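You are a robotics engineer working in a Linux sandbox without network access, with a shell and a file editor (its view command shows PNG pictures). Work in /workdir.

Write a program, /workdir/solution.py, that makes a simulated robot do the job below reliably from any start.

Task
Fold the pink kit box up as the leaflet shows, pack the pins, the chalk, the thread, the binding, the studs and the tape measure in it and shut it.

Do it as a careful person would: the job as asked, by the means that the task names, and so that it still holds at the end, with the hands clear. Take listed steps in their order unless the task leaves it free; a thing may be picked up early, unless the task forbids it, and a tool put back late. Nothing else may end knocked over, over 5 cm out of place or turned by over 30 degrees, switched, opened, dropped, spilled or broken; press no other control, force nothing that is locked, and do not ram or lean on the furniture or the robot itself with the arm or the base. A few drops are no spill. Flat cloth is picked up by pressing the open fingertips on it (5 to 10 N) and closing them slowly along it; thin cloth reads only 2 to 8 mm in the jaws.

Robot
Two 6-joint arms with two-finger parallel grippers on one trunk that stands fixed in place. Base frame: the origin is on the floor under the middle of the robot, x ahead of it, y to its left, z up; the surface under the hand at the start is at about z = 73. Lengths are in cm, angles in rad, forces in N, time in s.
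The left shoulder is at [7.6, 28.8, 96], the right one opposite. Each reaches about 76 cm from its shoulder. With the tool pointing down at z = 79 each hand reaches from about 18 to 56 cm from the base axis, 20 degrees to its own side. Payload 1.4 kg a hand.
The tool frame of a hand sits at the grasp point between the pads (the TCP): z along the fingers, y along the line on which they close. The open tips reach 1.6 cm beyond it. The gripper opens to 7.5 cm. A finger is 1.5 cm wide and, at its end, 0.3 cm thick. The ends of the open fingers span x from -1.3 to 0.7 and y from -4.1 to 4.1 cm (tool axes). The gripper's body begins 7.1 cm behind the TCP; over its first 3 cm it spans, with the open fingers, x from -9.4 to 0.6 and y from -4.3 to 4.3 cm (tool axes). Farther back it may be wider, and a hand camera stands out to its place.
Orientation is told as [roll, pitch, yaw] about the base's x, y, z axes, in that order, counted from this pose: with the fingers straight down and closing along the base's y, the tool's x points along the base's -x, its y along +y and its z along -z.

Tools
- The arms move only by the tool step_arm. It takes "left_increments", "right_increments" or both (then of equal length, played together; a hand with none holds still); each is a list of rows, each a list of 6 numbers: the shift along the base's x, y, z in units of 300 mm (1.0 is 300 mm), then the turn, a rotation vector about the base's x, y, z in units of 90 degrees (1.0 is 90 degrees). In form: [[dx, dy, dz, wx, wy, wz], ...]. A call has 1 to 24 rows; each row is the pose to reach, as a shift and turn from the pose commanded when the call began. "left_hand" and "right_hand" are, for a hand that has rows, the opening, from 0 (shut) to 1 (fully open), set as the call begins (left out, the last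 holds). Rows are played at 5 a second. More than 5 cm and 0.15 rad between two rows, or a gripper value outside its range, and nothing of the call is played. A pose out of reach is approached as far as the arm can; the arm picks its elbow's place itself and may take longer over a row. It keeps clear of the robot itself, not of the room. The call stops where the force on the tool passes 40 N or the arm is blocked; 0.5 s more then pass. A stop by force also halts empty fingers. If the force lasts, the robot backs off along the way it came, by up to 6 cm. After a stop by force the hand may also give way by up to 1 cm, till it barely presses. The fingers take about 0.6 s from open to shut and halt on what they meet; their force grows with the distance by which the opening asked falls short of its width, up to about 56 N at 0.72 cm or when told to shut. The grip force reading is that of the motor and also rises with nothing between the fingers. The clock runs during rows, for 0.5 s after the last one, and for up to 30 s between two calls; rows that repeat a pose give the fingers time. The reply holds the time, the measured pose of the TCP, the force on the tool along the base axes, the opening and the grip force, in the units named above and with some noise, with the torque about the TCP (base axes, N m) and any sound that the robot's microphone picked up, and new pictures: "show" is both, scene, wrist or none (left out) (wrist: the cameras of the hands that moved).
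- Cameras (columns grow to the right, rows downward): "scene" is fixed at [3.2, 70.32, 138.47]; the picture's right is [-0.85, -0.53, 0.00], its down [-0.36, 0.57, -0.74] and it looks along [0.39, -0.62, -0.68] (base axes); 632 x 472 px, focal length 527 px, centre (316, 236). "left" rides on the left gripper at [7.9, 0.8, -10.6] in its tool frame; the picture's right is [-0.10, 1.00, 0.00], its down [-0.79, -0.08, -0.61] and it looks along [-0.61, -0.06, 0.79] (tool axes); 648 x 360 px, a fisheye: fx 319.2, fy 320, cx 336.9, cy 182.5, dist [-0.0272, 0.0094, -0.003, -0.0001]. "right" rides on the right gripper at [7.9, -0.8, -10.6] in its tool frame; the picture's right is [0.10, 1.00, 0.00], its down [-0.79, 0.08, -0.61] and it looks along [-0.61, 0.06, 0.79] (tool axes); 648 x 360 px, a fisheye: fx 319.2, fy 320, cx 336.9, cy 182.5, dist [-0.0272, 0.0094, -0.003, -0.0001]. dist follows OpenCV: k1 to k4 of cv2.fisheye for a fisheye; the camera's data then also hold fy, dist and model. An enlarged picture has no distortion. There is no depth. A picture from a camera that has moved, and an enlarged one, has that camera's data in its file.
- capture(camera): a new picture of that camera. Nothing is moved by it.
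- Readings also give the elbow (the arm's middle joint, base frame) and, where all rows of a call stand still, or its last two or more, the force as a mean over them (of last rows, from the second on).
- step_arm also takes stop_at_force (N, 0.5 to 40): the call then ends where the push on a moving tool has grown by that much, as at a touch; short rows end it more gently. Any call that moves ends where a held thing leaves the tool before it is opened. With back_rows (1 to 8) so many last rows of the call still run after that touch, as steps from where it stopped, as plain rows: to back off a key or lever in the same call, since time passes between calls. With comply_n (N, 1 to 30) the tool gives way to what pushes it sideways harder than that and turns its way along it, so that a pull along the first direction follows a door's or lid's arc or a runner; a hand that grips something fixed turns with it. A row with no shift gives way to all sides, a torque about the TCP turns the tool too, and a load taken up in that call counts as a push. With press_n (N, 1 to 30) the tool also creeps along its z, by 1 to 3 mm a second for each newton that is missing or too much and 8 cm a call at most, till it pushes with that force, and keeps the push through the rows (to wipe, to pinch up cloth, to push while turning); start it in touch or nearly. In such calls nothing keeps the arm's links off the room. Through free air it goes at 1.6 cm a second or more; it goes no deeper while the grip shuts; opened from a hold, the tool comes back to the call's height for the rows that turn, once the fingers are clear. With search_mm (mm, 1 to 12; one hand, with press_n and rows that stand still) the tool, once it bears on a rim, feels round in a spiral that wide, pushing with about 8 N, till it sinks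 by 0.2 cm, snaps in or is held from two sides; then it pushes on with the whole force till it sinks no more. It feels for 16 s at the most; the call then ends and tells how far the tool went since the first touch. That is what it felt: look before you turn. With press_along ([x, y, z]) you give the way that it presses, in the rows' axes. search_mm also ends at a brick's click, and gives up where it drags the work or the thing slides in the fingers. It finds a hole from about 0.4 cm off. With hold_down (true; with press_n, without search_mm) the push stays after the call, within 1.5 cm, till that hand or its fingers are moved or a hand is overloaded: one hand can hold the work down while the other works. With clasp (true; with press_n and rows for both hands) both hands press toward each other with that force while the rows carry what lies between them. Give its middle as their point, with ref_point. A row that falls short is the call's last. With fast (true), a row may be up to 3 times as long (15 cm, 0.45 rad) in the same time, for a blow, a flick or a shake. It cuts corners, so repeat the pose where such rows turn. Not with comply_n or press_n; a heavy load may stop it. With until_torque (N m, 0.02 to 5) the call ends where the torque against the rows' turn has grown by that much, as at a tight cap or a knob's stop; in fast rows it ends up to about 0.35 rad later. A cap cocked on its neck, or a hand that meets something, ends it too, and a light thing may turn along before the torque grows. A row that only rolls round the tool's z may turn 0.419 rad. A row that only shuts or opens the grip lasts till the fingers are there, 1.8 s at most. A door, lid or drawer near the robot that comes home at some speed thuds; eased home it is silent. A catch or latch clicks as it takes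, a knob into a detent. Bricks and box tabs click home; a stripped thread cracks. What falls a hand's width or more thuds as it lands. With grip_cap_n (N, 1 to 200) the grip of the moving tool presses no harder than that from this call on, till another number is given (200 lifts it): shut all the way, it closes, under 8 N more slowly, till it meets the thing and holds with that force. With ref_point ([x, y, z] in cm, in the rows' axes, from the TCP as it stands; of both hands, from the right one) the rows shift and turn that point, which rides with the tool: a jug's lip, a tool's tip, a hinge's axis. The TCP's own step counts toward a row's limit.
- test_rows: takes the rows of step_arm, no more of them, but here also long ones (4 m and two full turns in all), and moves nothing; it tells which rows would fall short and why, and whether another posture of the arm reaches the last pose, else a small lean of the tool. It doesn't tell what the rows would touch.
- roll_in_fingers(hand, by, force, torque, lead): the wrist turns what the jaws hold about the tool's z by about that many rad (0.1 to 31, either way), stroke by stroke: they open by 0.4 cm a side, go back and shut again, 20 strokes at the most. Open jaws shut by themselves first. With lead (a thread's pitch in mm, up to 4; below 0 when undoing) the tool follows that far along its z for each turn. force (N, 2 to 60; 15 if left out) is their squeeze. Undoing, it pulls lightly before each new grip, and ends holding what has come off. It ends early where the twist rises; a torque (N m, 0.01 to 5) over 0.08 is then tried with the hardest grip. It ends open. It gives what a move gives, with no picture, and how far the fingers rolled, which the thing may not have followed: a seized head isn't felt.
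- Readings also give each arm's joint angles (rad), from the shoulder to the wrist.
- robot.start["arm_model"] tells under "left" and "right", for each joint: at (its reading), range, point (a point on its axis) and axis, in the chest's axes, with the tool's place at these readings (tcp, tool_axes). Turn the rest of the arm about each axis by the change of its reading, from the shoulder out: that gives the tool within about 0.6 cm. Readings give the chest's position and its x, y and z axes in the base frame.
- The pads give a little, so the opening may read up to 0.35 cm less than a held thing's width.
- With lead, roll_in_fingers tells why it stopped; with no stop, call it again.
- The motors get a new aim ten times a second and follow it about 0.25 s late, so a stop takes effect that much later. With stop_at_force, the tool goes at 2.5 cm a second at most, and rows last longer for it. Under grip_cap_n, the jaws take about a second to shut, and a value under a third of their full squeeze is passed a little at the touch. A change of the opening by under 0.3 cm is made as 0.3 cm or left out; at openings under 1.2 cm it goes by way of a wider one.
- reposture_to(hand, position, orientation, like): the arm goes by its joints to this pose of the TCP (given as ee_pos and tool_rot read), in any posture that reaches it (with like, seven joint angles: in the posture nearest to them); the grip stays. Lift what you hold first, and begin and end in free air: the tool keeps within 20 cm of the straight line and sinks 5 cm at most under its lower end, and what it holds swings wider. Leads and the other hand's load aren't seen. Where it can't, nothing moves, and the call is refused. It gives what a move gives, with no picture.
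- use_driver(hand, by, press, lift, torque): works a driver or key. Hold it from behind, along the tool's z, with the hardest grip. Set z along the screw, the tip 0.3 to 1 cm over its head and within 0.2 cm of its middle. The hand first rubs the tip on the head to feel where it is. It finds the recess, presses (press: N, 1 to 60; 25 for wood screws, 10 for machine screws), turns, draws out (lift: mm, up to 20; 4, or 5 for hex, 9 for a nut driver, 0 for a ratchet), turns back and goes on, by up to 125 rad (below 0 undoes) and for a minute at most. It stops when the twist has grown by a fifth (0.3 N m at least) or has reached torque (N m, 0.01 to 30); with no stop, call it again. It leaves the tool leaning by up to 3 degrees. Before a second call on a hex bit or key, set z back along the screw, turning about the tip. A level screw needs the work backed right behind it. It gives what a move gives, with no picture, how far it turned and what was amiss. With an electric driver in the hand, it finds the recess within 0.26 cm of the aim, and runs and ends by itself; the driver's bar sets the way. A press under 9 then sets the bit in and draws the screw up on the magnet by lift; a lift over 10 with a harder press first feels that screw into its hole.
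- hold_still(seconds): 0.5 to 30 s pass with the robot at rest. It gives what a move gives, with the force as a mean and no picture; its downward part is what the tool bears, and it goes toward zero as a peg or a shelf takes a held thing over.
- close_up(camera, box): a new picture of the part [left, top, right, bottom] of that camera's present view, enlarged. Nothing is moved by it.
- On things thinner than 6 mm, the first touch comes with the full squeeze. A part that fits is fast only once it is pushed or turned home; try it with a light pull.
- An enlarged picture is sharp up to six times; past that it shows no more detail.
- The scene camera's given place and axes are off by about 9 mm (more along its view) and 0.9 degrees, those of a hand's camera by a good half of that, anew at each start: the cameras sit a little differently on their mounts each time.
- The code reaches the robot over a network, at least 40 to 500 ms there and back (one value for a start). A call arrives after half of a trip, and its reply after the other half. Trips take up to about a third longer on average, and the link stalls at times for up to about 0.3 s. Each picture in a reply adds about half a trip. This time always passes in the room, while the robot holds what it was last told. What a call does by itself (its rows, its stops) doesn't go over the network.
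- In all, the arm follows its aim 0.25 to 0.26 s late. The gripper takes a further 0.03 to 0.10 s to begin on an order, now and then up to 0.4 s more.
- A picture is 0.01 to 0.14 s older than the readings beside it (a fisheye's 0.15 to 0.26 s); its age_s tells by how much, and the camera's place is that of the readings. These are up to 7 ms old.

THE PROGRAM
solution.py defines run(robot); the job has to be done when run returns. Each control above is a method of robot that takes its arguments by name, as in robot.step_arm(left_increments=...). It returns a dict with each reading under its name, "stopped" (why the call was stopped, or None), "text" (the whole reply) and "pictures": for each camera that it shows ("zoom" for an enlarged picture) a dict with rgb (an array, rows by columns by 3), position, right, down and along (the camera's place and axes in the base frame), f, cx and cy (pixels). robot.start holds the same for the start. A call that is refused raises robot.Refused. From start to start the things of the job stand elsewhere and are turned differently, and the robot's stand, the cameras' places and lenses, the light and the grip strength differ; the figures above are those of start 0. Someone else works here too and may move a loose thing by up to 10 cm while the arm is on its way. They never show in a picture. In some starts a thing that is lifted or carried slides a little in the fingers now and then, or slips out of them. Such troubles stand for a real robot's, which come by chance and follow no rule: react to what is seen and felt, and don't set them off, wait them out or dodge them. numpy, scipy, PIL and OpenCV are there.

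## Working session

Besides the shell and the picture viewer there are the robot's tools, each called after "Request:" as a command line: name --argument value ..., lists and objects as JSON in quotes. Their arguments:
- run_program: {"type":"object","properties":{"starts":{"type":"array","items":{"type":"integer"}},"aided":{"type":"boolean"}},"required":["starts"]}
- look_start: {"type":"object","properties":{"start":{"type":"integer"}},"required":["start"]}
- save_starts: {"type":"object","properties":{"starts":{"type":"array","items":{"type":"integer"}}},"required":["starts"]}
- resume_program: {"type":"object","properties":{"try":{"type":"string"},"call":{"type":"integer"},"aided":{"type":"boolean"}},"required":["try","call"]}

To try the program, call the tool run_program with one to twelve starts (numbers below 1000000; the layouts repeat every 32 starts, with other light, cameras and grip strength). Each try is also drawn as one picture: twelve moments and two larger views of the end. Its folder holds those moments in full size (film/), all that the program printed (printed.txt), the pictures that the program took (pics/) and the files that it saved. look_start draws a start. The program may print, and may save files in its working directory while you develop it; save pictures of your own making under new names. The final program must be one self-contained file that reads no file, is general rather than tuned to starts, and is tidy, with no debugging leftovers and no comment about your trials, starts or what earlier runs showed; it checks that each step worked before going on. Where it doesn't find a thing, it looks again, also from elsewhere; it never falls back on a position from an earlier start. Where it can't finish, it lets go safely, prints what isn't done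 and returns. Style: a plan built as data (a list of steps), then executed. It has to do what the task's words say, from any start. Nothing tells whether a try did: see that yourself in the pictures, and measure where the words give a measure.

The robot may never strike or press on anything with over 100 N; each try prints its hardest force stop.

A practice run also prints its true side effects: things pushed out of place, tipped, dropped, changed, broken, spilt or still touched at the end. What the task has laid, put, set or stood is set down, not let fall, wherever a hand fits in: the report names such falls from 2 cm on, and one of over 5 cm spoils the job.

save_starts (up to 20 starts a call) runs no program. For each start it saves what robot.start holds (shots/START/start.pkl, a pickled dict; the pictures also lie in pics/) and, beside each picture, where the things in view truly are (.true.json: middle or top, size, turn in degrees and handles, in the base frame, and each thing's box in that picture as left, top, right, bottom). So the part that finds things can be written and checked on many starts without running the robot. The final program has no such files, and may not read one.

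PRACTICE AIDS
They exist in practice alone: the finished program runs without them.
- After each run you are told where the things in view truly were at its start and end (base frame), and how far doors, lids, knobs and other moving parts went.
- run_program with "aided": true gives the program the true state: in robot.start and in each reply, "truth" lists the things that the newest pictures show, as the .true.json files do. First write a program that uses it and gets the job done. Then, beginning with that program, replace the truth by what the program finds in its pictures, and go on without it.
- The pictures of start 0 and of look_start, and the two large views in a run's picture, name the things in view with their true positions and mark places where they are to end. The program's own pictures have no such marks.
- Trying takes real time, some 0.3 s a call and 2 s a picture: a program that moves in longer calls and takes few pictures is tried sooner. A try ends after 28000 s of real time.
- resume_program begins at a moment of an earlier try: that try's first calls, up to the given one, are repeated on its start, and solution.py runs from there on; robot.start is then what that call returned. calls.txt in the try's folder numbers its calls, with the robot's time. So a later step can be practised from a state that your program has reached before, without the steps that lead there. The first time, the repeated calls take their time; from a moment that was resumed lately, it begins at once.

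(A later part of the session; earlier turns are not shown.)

```bash
cd /workdir; cat dev/lib.py
```

```text
import numpy as np, cv2, pickle, re
from PIL import Image
from scipy.spatial.transform import Rotation as Rot
np.set_printoptions(precision=2,suppress=True,linewidth=200)
DOWN=np.diag([-1.,1.,-1.])
Z=np.array([0,0,1.])
def unit(v):
    v=np.asarray(v,float); return v/np.linalg.norm(v)
def rot(axis,deg): return Rot.from_rotvec(unit(axis)*np.radians(deg)).as_matrix()
def rv(R): return Rot.from_matrix(R).as_rotvec()
def frame(z,x):
    z=unit(z); x=np.asarray(x,float); x=unit(x-z*(x@z)); return np.stack([x,np.cross(z,x),z],1)
class Quit(Exception): pass
def run(robot):
    try: main(Rig(robot))
    except Quit: print('QUIT')
class Rig:
    def __init__(s,robot):
        s.r=robot; s.eye='left'; s.last=robot.start; s.cmd={}; s.truth={}; s.log=[]
        s.note(robot.start)
        if 'left_ee_pos' not in robot.start: s.note(robot.hold_still(seconds=.5))
        for h in('left','right'): s.cmd[h]=s.pose(h)
    def note(s,r):
        for t in r.get('truth',[]): s.truth[t['name'].replace('pink kit box ','')]=dict(t,at=r.get('time',s.last.get('time')))
        if 'left_ee_pos' in r: s.last=r
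        return r
    def pose(s,h):
        return np.array(s.last[h+'_ee_pos']),Rot.from_euler('xyz',s.last[h+'_tool_rot']).as_matrix()@DOWN
    def force(s,h): return np.array(s.last.get(h+'_mean force',s.last[h+'_wrist_force']))
    def move(s,left=None,right=None,step=4.0,turn=0.13,grips={},show='none',hold=0,**kw):
        ways={h:w for h,w in(('left',left),('right',right)) if w is not None}
        n=max(len(w) for w in ways.values()); s.eye=list(ways)[0]
        rows={h:[] for h in ways}; cur={h:s.cmd[h] for h in ways}
        for i in range(n):
            tg={h:w[min(i,len(w)-1)] for h,w in ways.items()}
            k=max(max(np.linalg.norm(tg[h][0]-cur[h][0])/step,np.linalg.norm(rv(tg[h][1]@cur[h][1].T))/turn) for h in ways)
            k=max(1,int(np.ceil(k)))
            for h in ways:
                w=rv(tg[h][1]@cur[h][1].T)
                for j in range(1,k+1): rows[h].append((cur[h][0]+(tg[h][0]-cur[h][0])*j/k,Rot.from_rotvec(w*j/k).as_matrix()@cur[h][1]))
            cur=tg
        for h in ways: rows[h]+=[rows[h][-1]]*hold
        N=len(next(iter(rows.values())))
        for h in ways:
            m=[min(margin(h,*x),clear(h,*x)+.2) for x in rows[h]]
            if min(m)<0.0: print('LIMIT',h,rows[h][int(np.argmin(m))][0],ik(h,*rows[h][int(np.argmin(m))]),clear(h,*rows[h][int(np.argmin(m))])); raise Quit
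        for a in range(0,N,24):
            args=dict(kw)
            for h in ways:
                p0,R0=s.cmd[h]
                args[h+'_increments']=[[float(v) for v in np.r_[(p-p0)/30,rv(R@R0.T)/(np.pi/2)]] for p,R in rows[h][a:a+24]]
                if h in grips: args[h+'_hand']=grips[h]
            r=s.note(s.r.step_arm(show=show if a+24>=N else 'none',**args))
            if r['stopped']:
                print('STOP',r['stopped'])
                old=dict(s.cmd)
                for h in('left','right'): s.cmd[h]=s.pose(h)
                if 'held thing' not in r['stopped']: raise Quit
                for h in old:
                    if h not in ways: s.move(**{h:[old[h]]},step=1.5)
                i=a+int(re.search(r'row (\d+)',r['stopped']).group(1))-1
                return s.move(**{h:rows[h][i:] for h in ways},step=step,turn=turn,show=show,**kw)
            for h in ways: s.cmd[h]=rows[h][a:a+24][-1]
            s.log.append((dict(s.cmd),{k:v for k,v in r.items() if k not in("pictures","text")},dict(s.truth))); pickle.dump(s.log,open('log.pkl','wb'))
            if 'short' in r['text']: print([l for l in r['text'].split('\n') if 'short' in l]); raise Quit
            for l in r['text'].split('\n'):
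                if 'sound' in l or 'click' in l: print('   >>',l)
        return r
    def go(s,h,p=None,R=None,grip=None,**kw):
        p=s.cmd[h][0] if p is None else np.array(p,float); R=s.cmd[h][1] if R is None else R
        return s.move(**{h:[(p,R)]},grips={} if grip is None else {h:grip},**kw)
    def zoom(s,P,size,name=None,cam='scene'):
        p=s.r.capture(camera='scene')['pictures']['scene']
        q=np.array(P)-p['position']; d=q@p['along']
        u=p['cx']+p['f']*q@p['right']/d; v=p['cy']+p['f']*q@p['down']/d
        w=min(315,p['f']*size/2/d); hh=min(235,w*.75)
        u=np.clip(u,w,632-w); v=np.clip(v,hh,472-hh)
        r=s.note(s.r.close_up(camera='scene',box=[int(u-w),int(v-hh),int(u+w),int(v+hh)]))
        z=r['pictures']['zoom']
        if name: Image.fromarray(z['rgb']).save(name+'.png')
        return z
    def angles(s):
        return ' '.join(f"{''.join(w[0] for w in k.split())}={t['now']:.0f}{'' if t.get('at') and t['at']>s.last['time']-1.5 else '?'}" for k,t in s.truth.items() if 'now' in t and abs(t['now'])>0.5 and (not hasattr(s,'only') or any(o in k for o in s.only)))
    def box(s):
        b=s.truth['pink kit box']; return np.array(b['centre']),rot(Z,b['yaw'])
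    def say(s,tag,h):
        b=s.truth.get('pink kit box',{})
        print(f"{s.last['time']:.1f}",tag,h[0],'p',s.pose(h)[0],'cmd-p',s.cmd[h][0]-s.pose(h)[0],'F',s.force(h),'w',s.last[h+'_grip_width'],'|',b.get('centre'),b.get('yaw'),b.get('tilt'),s.angles())
LIM=np.array([[-2.58,3.02],[-1.536,2.059],[0.035,3.054],[-1.536,1.536],[0.035,3.107],[-2.059,2.059]])
def ik(h,p,R):
    sg=1 if h=='left' else -1
    W=p-16.65*R[:,2]-4.35*R[:,0]-[6,30*sg,96]
    a=np.arctan2(W[1],W[0]); e=np.array([np.cos(a),np.sin(a),0]); n=np.cross(Z,e)
    z=R[:,2]; u=unit(z-n*(z@n)); q=W-7.4*u; r,zz=q@e-2.0,q[2]; D=np.hypot(r,zz)
    L1,L2=26.4,25.22
    if D>L1+L2-.01 or D<3: return np.full(6,9.)+D-L1-L2
    up=np.arctan2(zz,r)+np.arccos((L1*L1+D*D-L2*L2)/(2*L1*D))
    fo=np.arctan2(zz-L1*np.sin(up),r-L1*np.cos(up)); pu=np.arctan2(u[2],u@e)
    if pu>1.6: pu-=2*np.pi
    x0=np.cross(n,u); y0=np.cross(z,x0)
    return np.array([-sg*a,np.pi/2-up,0.24+up-fo,fo-pu-0.24,np.pi/2+sg*np.arcsin(z@n),-sg*np.arctan2(R[:,0]@y0,R[:,0]@x0)])
def margin(h,p,R):
    q=ik(h,np.asarray(p,float),R); return np.minimum(q-LIM[:,0],LIM[:,1]-q).min()
def wz(g,h,name,box=(150,40,510,240)):
    r=g.note(g.r.close_up(camera=h,box=list(box))); Image.fromarray(r['pictures']['zoom']['rgb']).save(name+'.png')
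def chain(h,q):
    sg=1 if h=='left' else -1
    a=-sg*q[0]; e=np.array([np.cos(a),np.sin(a),0]); n=np.cross(Z,e)
    d=lambda t:e*np.cos(t)+Z*np.sin(t)
    up=np.pi/2-q[1]; fo=up+.24-q[2]; pu=fo-.24-q[3]; b=sg*(q[4]-np.pi/2); r=-sg*q[5]
    P1=np.array([6,30*sg,96.]); P2=P1+2*e; P3=P2+26.4*d(up); P4=P3+25.22*d(fo); u=d(pu); P5=P4+7.4*u
    z=u*np.cos(b)+n*np.sin(b); x0=np.cross(n,u); y0=np.cross(z,x0); x=x0*np.cos(r)+y0*np.sin(r)
    R=np.stack([x,np.cross(z,x),z],1); p=P5+16.65*z+4.35*x
    return p,R,np.array([P1,P2,P3,P4,P5,P5]),np.array([-sg*Z,n,n,n,-sg*x0,-sg*z])
def jac(h,q,at=None):
    p,R,P,A=chain(h,q); p=p if at is None else at
    return np.vstack([np.cross(A,(p-P)/100).T,A.T])
KP=np.array([80,80,80,10,10,10.])
def lean(h,p,R,at,F):
    q=ik(h,p,R)
    if q[0]>8: return p,R
    d=jac(h,q,at)[:3].T@np.array(F,float)/KP; off=np.linalg.norm(chain(h,q+d)[0]-p)
    return chain(h,q+d*min(1,8.3/max(off,1e-6)))[:2]
def upd(g): g.note(g.r.capture(camera=g.eye))
class Crease:
    def __init__(s,h,o,out,side=1,psi=0):
        s.h,s.o,s.out,s.side,s.psi=h,np.array(o,float),unit(out),side,psi
    def R0(s,t):
        t=np.radians(t); return frame(-Z*np.cos(t)-s.out*np.sin(t),s.side*np.cross(Z,s.out))
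    def tip(s,u,v,t,off=0,F=0,H=0,share=0):
        R=s.R0(t)@rot([0,1,0],s.psi); at=s.o+s.out*u+Z*v; y=R[:,1]*np.sign(R[:,1]@s.out)
        return lean(s.h,at-y*off-1.6*R[:,2],R,at-2*share*y*off,-F*Z-H*s.out)
    def grip(s,a,r,F=0):
        R0=s.R0(90-a); R=R0@rot([0,1,0],s.psi); o=s.o+.15*Z
        return lean(s.h,o-r*R0[:,2]-1.6*R[:,2],R,o,-F*Z)
def hinge(g,h,xy,out,test,psis=(0,),off=0):
    c,B=g.box(); c[2]=73.0; best=None
    for psi in psis:
        for side in(1,-1):
            k=Crease(h,c+B@[*xy,0]+off*side*np.cross(Z,B@[*out,0]),B@[*out,0],side,psi); m=min(ease(h,*p) for p in test(k))
            if best is None or m>best[0]: best=m,k
        if best[0]>.08: break
    print('margin',round(best[0],2),best[1].side,best[1].psi); return best[1]
def span(L,d,th,t):
    th,t=np.radians([th,t]); return d*np.cos(t)+L*np.cos(th-t)+.15*np.sin(th-t)
def stick(L,d,h,t):
    t=np.radians(t); return np.degrees(t+np.arcsin(np.clip((h+d*np.sin(t))/L,-1,1)))
def tell(g,k,tag,look=True):
    if look: upd(g)
    p,R=g.pose(k.h); w=g.last[k.h+'_grip_width']; y=R[:,1]*np.sign(R[:,1]@k.out); a=p+1.6*R[:,2]-y*w/2-k.o; b=g.truth['pink kit box']
    print(g.last['time'],tag,f'u={a@k.out:.2f} v={a[2]:.2f} t={np.degrees(np.arcsin(y[2])):.0f} w={w} G={g.last[k.h+"_grasp_force"]} Fo={g.force(k.h)@k.out:.1f} Fz={g.force(k.h)[2]:.1f}','|',b['centre'][:2],b['yaw'],g.angles())
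def pinch(g,h,xy,out,L,rest=0,d=1.2,top=42,F=20,cap=8,H=3,off=0):
    k=hinge(g,h,xy,out,lambda k:[k.tip(-d,.3,-t,-3,f) for t in(0,top) for f in(0,F)],off=off)
    w1=span(L,d,rest,0); w=min(7.5,w1+1.3); u=w1-d+.8-w; hh=L*np.sin(np.radians(rest))
    fly(g,h,k.tip(u,9,2.5,-w/2),w/7.5)
    g.move(**{h:[k.tip(u,1.2,2.5,-w/2)]})
    g.move(**{h:[k.tip(u,.3,2.5,-w/2),k.tip(u,.3,2.5,-w/2,8,share=.5)]},step=.5,hold=1)
    g.move(**{h:[k.tip(-d,.3,2.5,-w1/2,8,share=.5)]},hold=2,grips={h:(w1-.05)/7.5},grip_cap_n=20)
    g.move(**{h:[k.tip(-d,.3,2.5,-w1/2,F,H,share=.4)]},step=.8)
    g.move(**{h:[k.tip(-d,.3,2.5,-w1/2,F,H,share=.4)]},hold=2,grips={h:(w1-2.5)/7.5},grip_cap_n=cap); tell(g,k,'squeeze')
    g.move(**{h:[k.tip(-d,.3,-t,-span(L,d,stick(L,d,hh,t),t)/2,F,H) for t in np.linspace(0,top,8)]},hold=1); tell(g,k,'rolled')
    g.move(**{h:[k.tip(-d,.3,-top,-3.4,F*.6)]},hold=1,grips={h:6.8/7.5})
    g.move(**{h:[k.tip(-d,.3,-top,-3.4),k.tip(-d-1.5,2,-top,-3.4),k.tip(0,8,0)]},step=2); tell(g,k,'let')
def grab(g,h,xy,out,L,rest,to,t0=40,w=2.8,off=0):
    k=hinge(g,h,xy,out,lambda k:[k.tip(L+1.5,3,t0,w/2)]+[k.grip(a,2.6,f) for a in(90-t0,90,to) for f in(0,5)],(0,10,-10,20,-20,30,-30),off)
    ue,ve=L*np.cos(np.radians(rest)),L*np.sin(np.radians(rest)); vo=max(.45+.75*abs(np.sin(np.radians(k.psi))),ve-2.2*np.cos(np.radians(t0))); uo=ue-(ve-vo)*np.tan(np.radians(t0))+.15
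    k.r=L-(ve-vo)/np.cos(np.radians(t0))-.3
    fly(g,h,k.tip(ue+1.8,8,0,w/2),w/7.5); g.move(**{h:[k.tip(ue+1.8,4,t0,w/2)]})
    g.move(**{h:[k.tip(ue+1.8,vo+.8,t0,w/2)]})
    g.move(**{h:[k.tip(ue+1.2,vo,t0,w/2),k.tip(uo,vo,t0,w/2)]},step=.7,hold=1); tell(g,k,'under')
    g.move(**{h:[k.tip(uo,vo,t0,.7)]},grips={h:1.4/7.5},grip_cap_n=40,hold=1); tell(g,k,'near')
    g.move(**{h:[k.tip(uo,vo+.3,t0,.15)]},grips={h:0},hold=4); tell(g,k,'grip')
    g.move(**{h:[k.grip(90-t0,k.r,4)]},step=.6,hold=1); tell(g,k,'align')
    if to>90-t0: g.move(**{h:[k.grip(a,k.r,5) for a in np.linspace(90-t0,to,14)]},hold=1); tell(g,k,'over')
    return k
def drop(g,k,to,back=90,L=4.82):
    h=k.h
    g.move(**{h:[k.grip(a,k.r,3) for a in np.linspace(to,back,7)]},hold=1)
    g.move(**{h:[k.grip(back,k.r)]},grips={h:.4},hold=2)
    g.move(**{h:[k.grip(back,L+3)]}); tell(g,k,'clear')
def carry(g,k,to,c1,yaw1,back=90):
    h=k.h
    g.move(**{h:[k.grip(a,k.r,3) for a in np.linspace(to,back,7)]},hold=1); upd(g)
    c,B=g.box(); c[2]=73; y0=g.truth['pink kit box']['yaw']; o=B.T@(k.o-c); out=B.T@k.out; ways=[]
    for s in np.linspace(0,1,8)[1:]:
        Bs=rot(Z,y0+s*(yaw1-y0)); k.o=c+s*(np.r_[c1,73]-c)+Bs@o; k.out=Bs@out; ways.append(k.grip(back,k.r+.15))
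    g.move(**{h:ways},step=2,hold=1); drop(g,k,back,back)
def hold(g,h,at,R,F=18):
    p=at-1.6*R[:,2]
    g.move(**{h:[(p+[0,0,8],R)]},grips={h:0}); g.move(**{h:[(p+[0,0,1.2],R)]})
    g.move(**{h:[(p,R),lean(h,p,R,at,[0,0,-F])]},step=.5,hold=1)
def now(g,name): return g.truth[name]['now']
def flap(g,h,xy,out,L,name,to,need=20,d=1.2,off=0):
    rest=0
    for i in range(3):
        pinch(g,h,xy,out,L,rest,d,off=off); rest=sum(now(g,n) for n in name.split('+'))
        if rest>=need: break
    return grab(g,h,xy,out,L,rest,to,off=off*.6)
def dwell(g,s): g.note(g.r.hold_still(seconds=s))
def state(g,tag,*hs):
    upd(g); b=g.truth['pink kit box']; print(g.last['time'],tag,*[f'{h[0]}F{g.force(h)} w={g.last[h+"_grip_width"]}' for h in hs],b['centre'],b['yaw'],b['tilt'],g.angles())
def leaning(az,tilt,roll):
    e=rot(Z,az)@[1,0,0]; z=-Z*np.cos(np.radians(tilt))+e*np.sin(np.radians(tilt)); return frame(z,-e)@rot(Z,roll)
def holder(g,h,xy,az,tilt,roll,F=22):
    c,B=g.box(); c[2]=73.3; at=c+B@[*xy,0]; R=leaning(az,tilt,roll); p=at-1.6*R[:,2]
    fly(g,h,(p+[0,0,9],R),0); g.move(**{h:[(p+[0,0,1.4],R)]})
    g.move(**{h:[(p+[0,0,.2],R),lean(h,p,R,at,[0,0,-F])]},step=.6,hold=1); g.held=h,p,R,at
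def unhold(g,park=None):
    h,p,R,at=g.held; g.move(**{h:[(p,R),(p+[0,0,9],R)]},step=2)
    if park is not None: g.go(h,park,DOWN)
def ear(g,h,sx,sy,side,to=145,r=3.2,depth=2.6,wait=10):
    c,B=g.box(); c[2]=73.15; a=np.radians(side)
    up=B@[sx*np.cos(a),0,np.sin(a)]; inn=B@[-sx*np.sin(a),0,np.cos(a)]; fw=B@[0,sy,0]; o=c+B@[sx*10.65,sy*7.82,0]
    def P(psi,s,z=0):
        d=fw*np.cos(np.radians(psi))+inn*np.sin(np.radians(psi)); return o+d*r+up*(4.64-depth+1.6+z),frame(-up,s*d)
    m,s=max((min(ease(h,*P(x,s)) for x in(0,35,70,105,to)),s) for s in(1,-1)); print('margin',m)
    fly(g,h,P(0,s,5),.4); g.move(**{h:[P(0,s)]},step=1.5)
    g.move(**{h:[P(0,s)]},grips={h:0},grip_cap_n=25,hold=4); state(g,'grip',h)
    g.move(**{h:[P(x,s) for x in np.linspace(0,to,20)]},hold=1); dwell(g,wait); state(g,'over',h)
    g.move(**{h:[P(x,s) for x in np.linspace(to,.56*to,9)]},hold=1)
    g.move(**{h:[P(.56*to,s)]},grips={h:.3},hold=2); g.move(**{h:[P(.56*to,s,6)]}); state(g,'clear',h)
_S=np.array([(0,4,.4,1.6),(-1,4,-3,2.5),(-.8,4.7,-5.9,2.8),(-4.6,4.4,-4.8,2.7),(-7.9,4.95,-6.65,2.5)])
SPH=np.r_[_S,_S*[1,-1,1,1],[(-4.35,0,-9,4.5),(-4.35,0,-13,3.3),(-4.35,0,-16.65,3.4),(8.6,.8,-12.4,2.2),(4.8,0,-12.4,1.7),(1,0,-13,1.8)]]
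def balls(h,p,R): return p+(SPH[:,:3]*[1,1 if h=='left' else -1,1])@R.T
def clear(h,p,R):
    Q=balls(h,p,R); q=np.abs(Q-[0,0,82.8])-[15.4,43,3]; d=np.linalg.norm(np.maximum(q,0),axis=-1)+np.minimum(q.max(-1),0)
    q=np.stack([np.hypot(Q[:,0]-7,abs(Q[:,1])-30)-5.8,np.abs(Q[:,2]-96)-10],-1); d2=np.linalg.norm(np.maximum(q,0),axis=-1)+np.minimum(q.max(-1),0)
    return (np.minimum(d,d2)-SPH[:,3]).min()
def ease(h,p,R): return min(margin(h,p,R),clear(h,p,R)/10-.03)
def fly(g,h,pose,grip=None,floor=79.5):
    q0,q1=ik(h,*g.cmd[h]),ik(h,*pose)
    def line(a,b): n=int(abs(b-a).max()/.1)+1; return [chain(h,a+(b-a)*s)[:2] for s in np.linspace(0,1,n+1)[1:]]
    def high(q,r,z):
        sg=1 if h=='left' else -1; e=rot(Z,-sg*np.degrees(q[0]))@[1,0,0]; v=ik(h,np.array([6,30*sg,z])+e*r,frame(-Z,-e)); v[5]=q[5]; return v
    low=lambda w:(balls(h,*w)[:,2]-SPH[:,3]).min(); floor=min(floor,low(g.cmd[h]),low(pose))-.3; need=min(2,clear(h,*g.cmd[h]),clear(h,*pose))-.2
    for via in[[]]+[[high((q0+q1)/2,r,z)] for r,z in((30,88),(30,94))]+[[high(q0,r,z),high(q1,r,z)] for r,z in((30,88),(30,94),(26,98))]:
        qs=[q0]+via+[q1]; way=sum((line(a,b) for a,b in zip(qs,qs[1:])),[])
        if all(clear(h,*w)>need and low(w)>floor for w in way): break
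    else: print('NO WAY',h); raise Quit
    g.move(**{h:way},grips={} if grip is None else {h:grip})
def wake(g,cmd=None):
    for c in('left','right','scene'): g.note(g.r.capture(camera=c))
    g.note(g.r.hold_still(seconds=.5))
    for h in('left','right'): g.cmd[h]=g.pose(h) if cmd is None else (np.array(cmd[h][0]),np.array(cmd[h][1]))
    print('wake',[g.cmd[h][0]-g.pose(h)[0] for h in g.cmd])
def e2(a): a=np.radians(a); return np.array([np.cos(a),np.sin(a)])
def at2(k,uv,t,off=0,F=(0,0)):
    R=k.R0(t)@rot([0,1,0],k.psi); at=k.o+k.out*uv[0]+Z*uv[1]; y=R[:,1]*np.sign(R[:,1]@k.out)
    return lean(k.h,at-y*off-1.6*R[:,2],R,at,k.out*F[0]+Z*F[1])
def raise_front(g,k):
    h=k.h; k.o=k.o-k.out*5.48
    def W(phi,a,f): return at2(k,np.array([0,.15])+4.82*e2(phi)+.66*e2((phi+a)/2)+k.r*e2(a),90-a,0,f*e2(phi+90))
    g.move(**{h:[W(phi,a,f) for phi,a,f in zip(np.linspace(0,90,12),np.linspace(50,100,12),[0,3]+[5]*10)]},hold=2); state(g,'raised',h); dwell(g,8); state(g,'held',h)
    g.move(**{h:[W(phi,a,f) for phi,a,f in zip(np.linspace(90,52,6),np.linspace(100,72,6),np.linspace(5,0,6))]},hold=1)
    g.move(**{h:[W(52,72,0)]},grips={h:.4},hold=2); p,R=g.cmd[h]; g.go(h,p-5*R[:,2]); state(g,'let',h)
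def roll_over(g,k):
    h=k.h; w=3.9; k.psi=0
    g.move(**{h:[at2(k,(7.5,13),0,-w/2),at2(k,(7.5,7.2),0,-w/2)]},grips={h:w/7.5})
    g.move(**{h:[at2(k,(4.5,7.4),0,-w/2),at2(k,(2,8),0,-w/2,(-2,0)),at2(k,(0,8),0,-w/2,(-3,0)),at2(k,(-1.2,7.6),0,-w/2,(-4,-2))]},step=1,hold=1); tell(g,k,'push')
    g.move(**{h:[at2(k,(-2.1,6.5),0,-w/2,(-2,-5)),at2(k,(-2.3,5),0,-w/2,(0,-6))]},step=.8,hold=1); tell(g,k,'flat')
    for u,v,w in((-2.3,3.8,3.4),(-1.9,3,2.7),(-1.3,2.2,1.9),(-.8,2,0)):
        g.move(**{h:[at2(k,(u,v),0,-max(w,1)/2,(0,-6 if w else -3))]},grips={h:w/7.5},grip_cap_n=200,step=.4,hold=2 if w else 6); tell(g,k,'close')
    def P(v,b,F=0):
        R=k.R0(0)@rot([0,1,0],b); p=k.o-.33*k.out+Z*v-1.6*R[:,2]
        return lean(h,p,R,p-9.4*R[:,0]-6.6*R[:,2],-F*Z)
    g.move(**{h:[P(2.8,0)]},grips={h:0},grip_cap_n=12,hold=3); tell(g,k,'eased')
    g.move(**{h:[P(2.8,24)]},hold=1); tell(g,k,'pitched')
    for F,cap in((20,12),(28,8),(31,8),(31,5),(31,14),(31,8)):
        g.move(**{h:[P(1.5,24,F)]},grips={h:0},grip_cap_n=cap,hold=12,step=.5); tell(g,k,'press%d %d'%(F,cap))
    g.move(**{h:[P(2.5,24)]},hold=1); tell(g,k,'up')
    g.move(**{h:[P(2.5,24)]},grips={h:.4},hold=2); tell(g,k,'open')
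    g.move(**{h:[P(7,24)]}); tell(g,k,'done')
# ---- box model
PANELS={'floor':(None,None,None,(-10.65,10.65,-8.16,8.16)),
 'front wall':('floor',(0,-8.16),(0,-1),(-10.8,10.8,-12.98,-8.16)),
 'wall top':('front wall',(0,-12.98),(0,-1),(-10.3,10.3,-13.64,-12.98)),
 'inner wall':('wall top',(0,-13.64),(0,-1),(-10.2,10.2,-18.26,-13.64)),
 'back wall':('floor',(0,8.16),(0,1),(-10.68,10.68,8.16,12.98)),
 'lid':('back wall',(0,12.98),(0,1),(-10.2,10.2,12.98,28.22)),
 'lid flap':('lid',(0,28.22),(0,1),(-9.4,9.4,28.22,32.14))}
for _s,_n in((-1,'left'),(1,'right')):
    PANELS[_n+' side']=('floor',(_s*10.65,0),(_s,0),(*sorted((_s*10.65,_s*15.47)),-7.85,7.85))
    PANELS[_n+' front ear']=(_n+' side',(_s*13,-7.82),(0,-1),(*sorted((_s*10.93,_s*15.29)),-13.8,-7.82))
    PANELS[_n+' back ear']=(_n+' side',(_s*13,7.82),(0,1),(*sorted((_s*10.93,_s*15.29)),7.82,13.33))
    PANELS[_n+' lid wing']=('lid',(_s*10.2,20.5),(_s,0),(*sorted((_s*10.2,_s*14.22)),14.5,27.5))
def placed(ang,c=(0,0,73.15),B=np.eye(3)):
    T={}
    for n,(par,o,out,_) in PANELS.items():
        if par is None: T[n]=B,np.array(c,float); continue
        R,t=T[par]; H=rot(np.cross([*out,0],Z),ang.get(n,0)); o=np.array([*o,0.]); T[n]=R@H,t+R@(o-H@o)
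    return T
def gap(P,T,skip=()):
    best=np.full(P.shape[:-1],99.)
    for n,(R,t) in T.items():
        if n in skip: continue
        x0,x1,y0,y1=PANELS[n][3]; q=np.abs((P-t)@R-[(x0+x1)/2,(y0+y1)/2,0])-[(x1-x0)/2,(y1-y0)/2,.15]
        best=np.minimum(best,np.linalg.norm(np.maximum(q,0),axis=-1))
    return best
def hull(h,w,above=2.5):
    P=[]
    for u in(1,2,3,4,5,5.8,6.65,7.8):
        if u<above: continue
        x=np.interp(u,(0,1.05,3.25,5.2,6.2,6.65),(-.65,-1.35,-3.35,-5.35,-7.35,-9.4))
        P+=[(a,s*(w/2+y),1.6-u,0) for a in np.linspace(x,.6,int((.6-x)/1.6)+2) for s in(1,-1) for y in(0,.25+.344*min(u,6.7))]
    P+=[(a,b,1.6-u,0) for a in np.linspace(-9.4,.6,7) for b in np.linspace(-4.4,4.4,5) for u in(8.4,10.3)]
    P+=[(-4.4,0,1.6-u,3) for u in(13,16,19,22)]+[(a,.4 if h=='left' else -.4,-12.2,.7) for a in(0,1.5,3,4.5,6)]+[(8.3,.8 if h=='left' else -.8,-12,2)]
    return np.array(P)
def room(h,pose,w,T,skip=(),above=2.5):
    H=hull(h,w,above); P=pose[0]+H[:,:3]@pose[1].T
    return (np.minimum(gap(P,T,skip),P[:,2]-73)-H[:,3]).min()
def model(g,**over):
    c,B=g.box(); c[2]=73.15; a={n:g.truth[n]['now'] for n in PANELS if n in g.truth and 'now' in g.truth[n]}; a.update({k.replace('_',' '):v for k,v in over.items()})
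    return placed(a,c,B)
def skeleton(h,pose):
    J=chain(h,ik(h,*pose))[2]; return np.r_[balls(h,*pose),np.linspace(J[2],J[3],7),[(J[3]+J[4])/2]]
RAD=np.r_[SPH[:,3],np.full(8,3.6)]
def apart(a,b):
    return (np.linalg.norm(skeleton(*a[:2])[:,None]-skeleton(*b[:2]),axis=-1)-RAD[:,None]-RAD).min()
def hold_at(g,h,xy,F=15,others=(),w=0,z=73.3):
    c,B=g.box(); c[2]=z; at=c+B@[*xy,0]; T=model(g); opts=[]; o='left' if h=='right' else 'right'
    for az in range(0,360,15):
        for tilt in(15,25,35,45):
            for roll in range(-180,180,30):
                R=leaning(az,tilt,roll); p=at-1.6*R[:,2]; m=min(ease(h,p,R),ease(h,p+9*Z,R))
                if m>.1: opts.append((m,az,tilt,roll,p,R))
    best=None
    for m,az,tilt,roll,p,R in opts:
        sc=min(m*5,1.5)
        if best and sc<=best[0]: continue
        sc=min(sc,room(h,(p,R),w,T)*1.3)
        if best and sc<=best[0]: continue
        sc=min([sc]+[apart((h,(p,R),w),(o,x,4))/6 for x in others])-tilt/300
        if best is None or sc>best[0]: best=sc,az,tilt,roll,p,R
    print('holder',np.round(best[:4],2)); p,R=best[4:]
    fly(g,h,(p+9*Z,R),w/7.5,82); g.move(**{h:[(p+1.4*Z,R)]})
    g.move(**{h:[(p+.2*Z,R),lean(h,p,R,at,[0,0,-F])]},step=.6,hold=1); g.held=h,p,R,at
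def ear(g,h,sx,sy,side,to=155,r=4.3,depth=2.2,wait=15,hold=None):
    c,B=g.box(); c[2]=73.15; a=np.radians(side)
    up=B@[sx*np.cos(a),0,np.sin(a)]; inn=B@[-sx*np.sin(a),0,np.cos(a)]; fw=B@[0,sy,0]; o=c+B@[sx*10.65,sy*7.82,0]
    def P(psi,s,z=0):
        d=fw*np.cos(np.radians(psi))+inn*np.sin(np.radians(psi)); return o+d*r+up*(4.64-depth+1.6+z),frame(-up,s*d)
    m,s=max((min(ease(h,*P(x,s)) for x in(0,35,70,105,to)),s) for s in(1,-1)); print('margin',round(m,2),'side',s)
    if s>0: to=min(to,148); r=4.7
    if hold: hold_at(g,'right',hold,10,[P(x,s) for x in(0,50,100,to)])
    fly(g,h,P(0,s,5),.4); g.move(**{h:[P(0,s)]},step=1.5)
    g.move(**{h:[P(0,s)]},grips={h:0},grip_cap_n=25,hold=4); state(g,'grip',h)
    g.move(**{h:[P(x,s) for x in np.linspace(0,to,20)]},hold=1); dwell(g,wait); state(g,'over',h)
    g.move(**{h:[P(x,s) for x in np.linspace(to,.58*to,9)]},hold=1)
    g.move(**{h:[P(.58*to,s)]},grips={h:.3},hold=2); g.move(**{h:[P(.58*to,s,6)]}); state(g,'clear',h)
    if hold: unhold(g)
def slide(g,h,xy,out,c1,yaw1,a=90,r=2.4):
    upd(g); c,B=g.box(); c[2]=73; y0=g.truth['pink kit box']['yaw']; y0+=360*round((yaw1-y0)/360)
    def way(k):
        W=[]
        for s in np.linspace(0,1,12):
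            Bs=rot(Z,y0+s*(yaw1-y0)); W.append(Crease(h,c+s*(np.r_[c1,73]-c)+Bs@[*xy,0],Bs@[*out,0],k.side,k.psi).grip(a,r))
        return W
    k=hinge(g,h,xy,out,way,(0,10,-10,20,-20,30,-30)); W=way(k)
    fly(g,h,(W[0][0]+5*Z,W[0][1]),.45); g.move(**{h:[W[0]]},step=1.5); g.move(**{h:[W[0]]},grips={h:0},grip_cap_n=40,hold=4)
    g.move(**{h:W},step=2,hold=2); g.truth['pink kit box']=dict(centre=[*c1,73.1],yaw=yaw1,tilt=0); g.move(**{h:[W[-1]]},grips={h:.4},hold=2); g.move(**{h:[(W[-1][0]+6*Z,W[-1][1])]}); state(g,'slid',h)
def wallgrip(g,h,xy,out,psis,r=2.6,L=4.82,cap=40,F=0):
    k=hinge(g,h,xy,out,lambda k:[k.grip(90,r),k.grip(90,r+6)],psis); k.r=r; P=k.grip(90,r)
    fly(g,h,(P[0]+5*Z,P[1]),.45); g.move(**{h:[P]},step=1.5); g.move(**{h:[P]},grips={h:0},grip_cap_n=cap,hold=4)
    if F: g.move(**{h:[k.grip(90,r,F)]},step=1)
    return k
def edge(th,beta=None):
    b=np.interp(th,(0,60,105,180),(0,48,90,90)) if beta is None else beta
    return np.array([8.16,.15])+4.82*e2(b)+15.24*e2(th)
def lift(g,h,to=58,x=0,f=90):
    k=hinge(g,h,(x,28.22),(0,1),lambda k:[k.grip(f,2),k.grip(f,8)]); k.o=k.o-28.22*k.out
    W=lambda th,r=1.9:at2(k,edge(th)+r*e2(th+f),90-f-th)
    fly(g,h,W(0,7),.45); g.move(**{h:[W(0)]},step=1.5); g.move(**{h:[W(0)]},grips={h:0},grip_cap_n=40,hold=4)
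    g.move(**{h:[W(t) for t in np.linspace(0,to,12)]},hold=1); state(g,'lifted',h); dwell(g,15)
    g.move(**{h:[W(t) for t in np.linspace(to,.45*to,6)]},hold=1)
    g.move(**{h:[W(.45*to)]},grips={h:.4},hold=2); p,R=g.cmd[h]; g.go(h,p-5*R[:,2]); state(g,'let',h); k.o=k.o-x*np.cross(k.out,Z); return k
def push(g,k,th0):
    h=k.h
    def W(th,back=0,F=0,D=None):
        t=np.interp(th,(16,40,100,180),(15,25,35,10)); a=max(th,109-t); D=D or np.interp(th,(16,25,85,120),(4.5,5.7,3.4,4))
        return at2(k,edge(th)-D*e2(a)+(.4+back)*e2(a-90),t,0,(0,-F))
    def sweep(a,b,D0=None,D1=None):
        n=int(abs(b-a)/4)+2; g.move(**{h:[W(t,D=D0 and D0+(D1-D0)*i/(n-1)) for i,t in enumerate(np.linspace(a,b,n))]},hold=1,step=1); state(g,'at%d'%b,h)
    P=W(th0,.5); p,R=g.cmd[h]; g.move(**{h:[(p+[0,0,3],R),(P[0]+[0,0,14]+2*k.out,P[1]),(P[0]+[0,0,4]+k.out,P[1])]},grips={h:0}); g.move(**{h:[P]})
    sweep(th0,120); dwell(g,10); sweep(120,88,4,6)
    _,p,R,at=g.held; g.move(right=[(p,R),(p-5*R[:,2],R)],step=2); state(g,'alone',h)
    c,B=g.box(); c[2]=73; j=Crease('right',c+B@[4,-8.31,0],-k.out,-1,0)
    H=lambda u,v,t=50:at2(j,(u,v),t)
    g.move(right=[H(3,9),H(2,3.9)]); g.move(right=[H(.8,3.9),H(.2,3.9)],step=.7,hold=1); tell(g,j,'hook')
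    sweep(88,135,6,7); sweep(135,158,7,7); g.zoom([30,8,80],32,'z1')
    g.move(right=[H(1,4.5),H(1,7),H(-1.45,7)],step=.7,hold=1); tell(g,j,'tuck'); state(g,'tucked',h); g.zoom([30,8,80],32,'z2')
    sweep(158,168,7,7); g.zoom([30,8,80],32,'z3')
    g.move(right=[H(1,7.3),H(6,9),H(12,12)],step=2); sweep(168,180,7,6)
    for F in(6,14):
        g.move(**{h:[W(180,0,F,6)]},step=.7,hold=3); state(g,'press',h)
    dwell(g,10); g.move(**{h:[W(180,D=6),W(180,7,D=6)]},step=1.5,hold=2); state(g,'up',h); dwell(g,10); state(g,'later',h); g.zoom([30,8,80],32,'z4')
def iron(g,k,a0,to,wait,L,r=2.4):
    h=k.h
    def T(a,t,w,lift=0,F=0): return at2(k,np.array([0,.15])+r*e2(a)+(.15+lift)*e2(a-90),t,w/2,F*e2(a+90))
    t0=90-a0
    g.move(**{h:[T(a0,t0,1.2,0,4)]},grips={h:1.2/7.5},hold=2); tell(g,k,'loose')
    g.move(**{h:[T(a0,t0+18,2,0,4)]},grips={h:2/7.5},hold=1); tell(g,k,'roll')
    g.move(**{h:[T(a0,t0+32,3.2,0,4),T(a0,-5,3.2,0,4)]},grips={h:3.2/7.5},hold=1); tell(g,k,'rolled')
    g.move(**{h:[T(a,-5,3.2,0,6) for a in np.linspace(a0,to,5)]+[T(to,-5,3.2,0,12)]},step=.5,hold=1); tell(g,k,'flat'); dwell(g,wait)
    g.move(**{h:[T(to,-5,3.2,0,4),T(150,-5,3.2,.3),T(130,-5,3.2,.6),T(110,-5,3.2,1)]},step=.7,grips={h:3.2/7.5}); p,R=g.cmd[h]; g.go(h,p+5*Z); tell(g,k,'off')
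SLOTS={'pins':(-6.2,3.4),'chalk':(0,3.4),'thread':(6.1,3.4),'binding':(-6.3,-3),'studs':(-.4,-3),'tape measure':(5.9,-3)}
def pack(g,n):
    h='right'; t=g.truth[n]; c,B=g.box(); c[2]=73.3; P=np.array([*t['centre'][:2],73.9]); best=None
    for s1 in(0,180):
        for s2 in(90,-90):
            for psi in(0,6,12):
                def pose(P,yaw):
                    R0=frame(-Z,rot(Z,yaw)@[1,0,0]); R=R0@rot([0,1,0],-psi); return P+1.0*R0[:,0]+.6*Z-1.6*R[:,2],R
                a=pose(P,t['yaw']+s1); b=pose(c+B@[*SLOTS[n],0],g.truth['pink kit box']['yaw']+s2)
                m=min(ease(h,p+z*Z,R) for p,R in(a,b) for z in(0,7)); sc=min(m,.15)-psi/300
                if best is None or sc>best[0]: best=sc,a,b,psi
    _,a,b,psi=best; print(n,'margin',round(_,2),psi,'room',room(h,b,4.5,model(g),('floor',),1).round(1))
    fly(g,h,(a[0]+6*Z,a[1]),6.6/7.5); g.move(right=[a],step=1.5,hold=1); g.move(right=[a],grips={h:0},grip_cap_n=20,hold=5); w=g.last['right_grip_width']
    g.move(right=[(a[0]+7*Z,a[1])]); fly(g,h,(b[0]+7*Z,b[1])); g.move(right=[(b[0]+.4*Z,b[1])],step=1.5,hold=1); print(' w',w,'err',g.pose(h)[0]-b[0],g.force(h))
    g.move(right=[(b[0]+.3*Z,b[1])],grips={h:(w+.9)/7.5},hold=2); g.move(right=[(b[0]+7*Z,b[1])])
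def state(g,tag,*hs):
    upd(g); g.note(g.r.capture(camera='scene')); g.note(g.r.capture(camera='right')); b=g.truth['pink kit box']; print(g.last['time'],tag,*[f'{h[0]}F{g.force(h)} w={g.last[h+"_grip_width"]}' for h in hs],b['centre'],b['yaw'],b['tilt'],g.angles())
```

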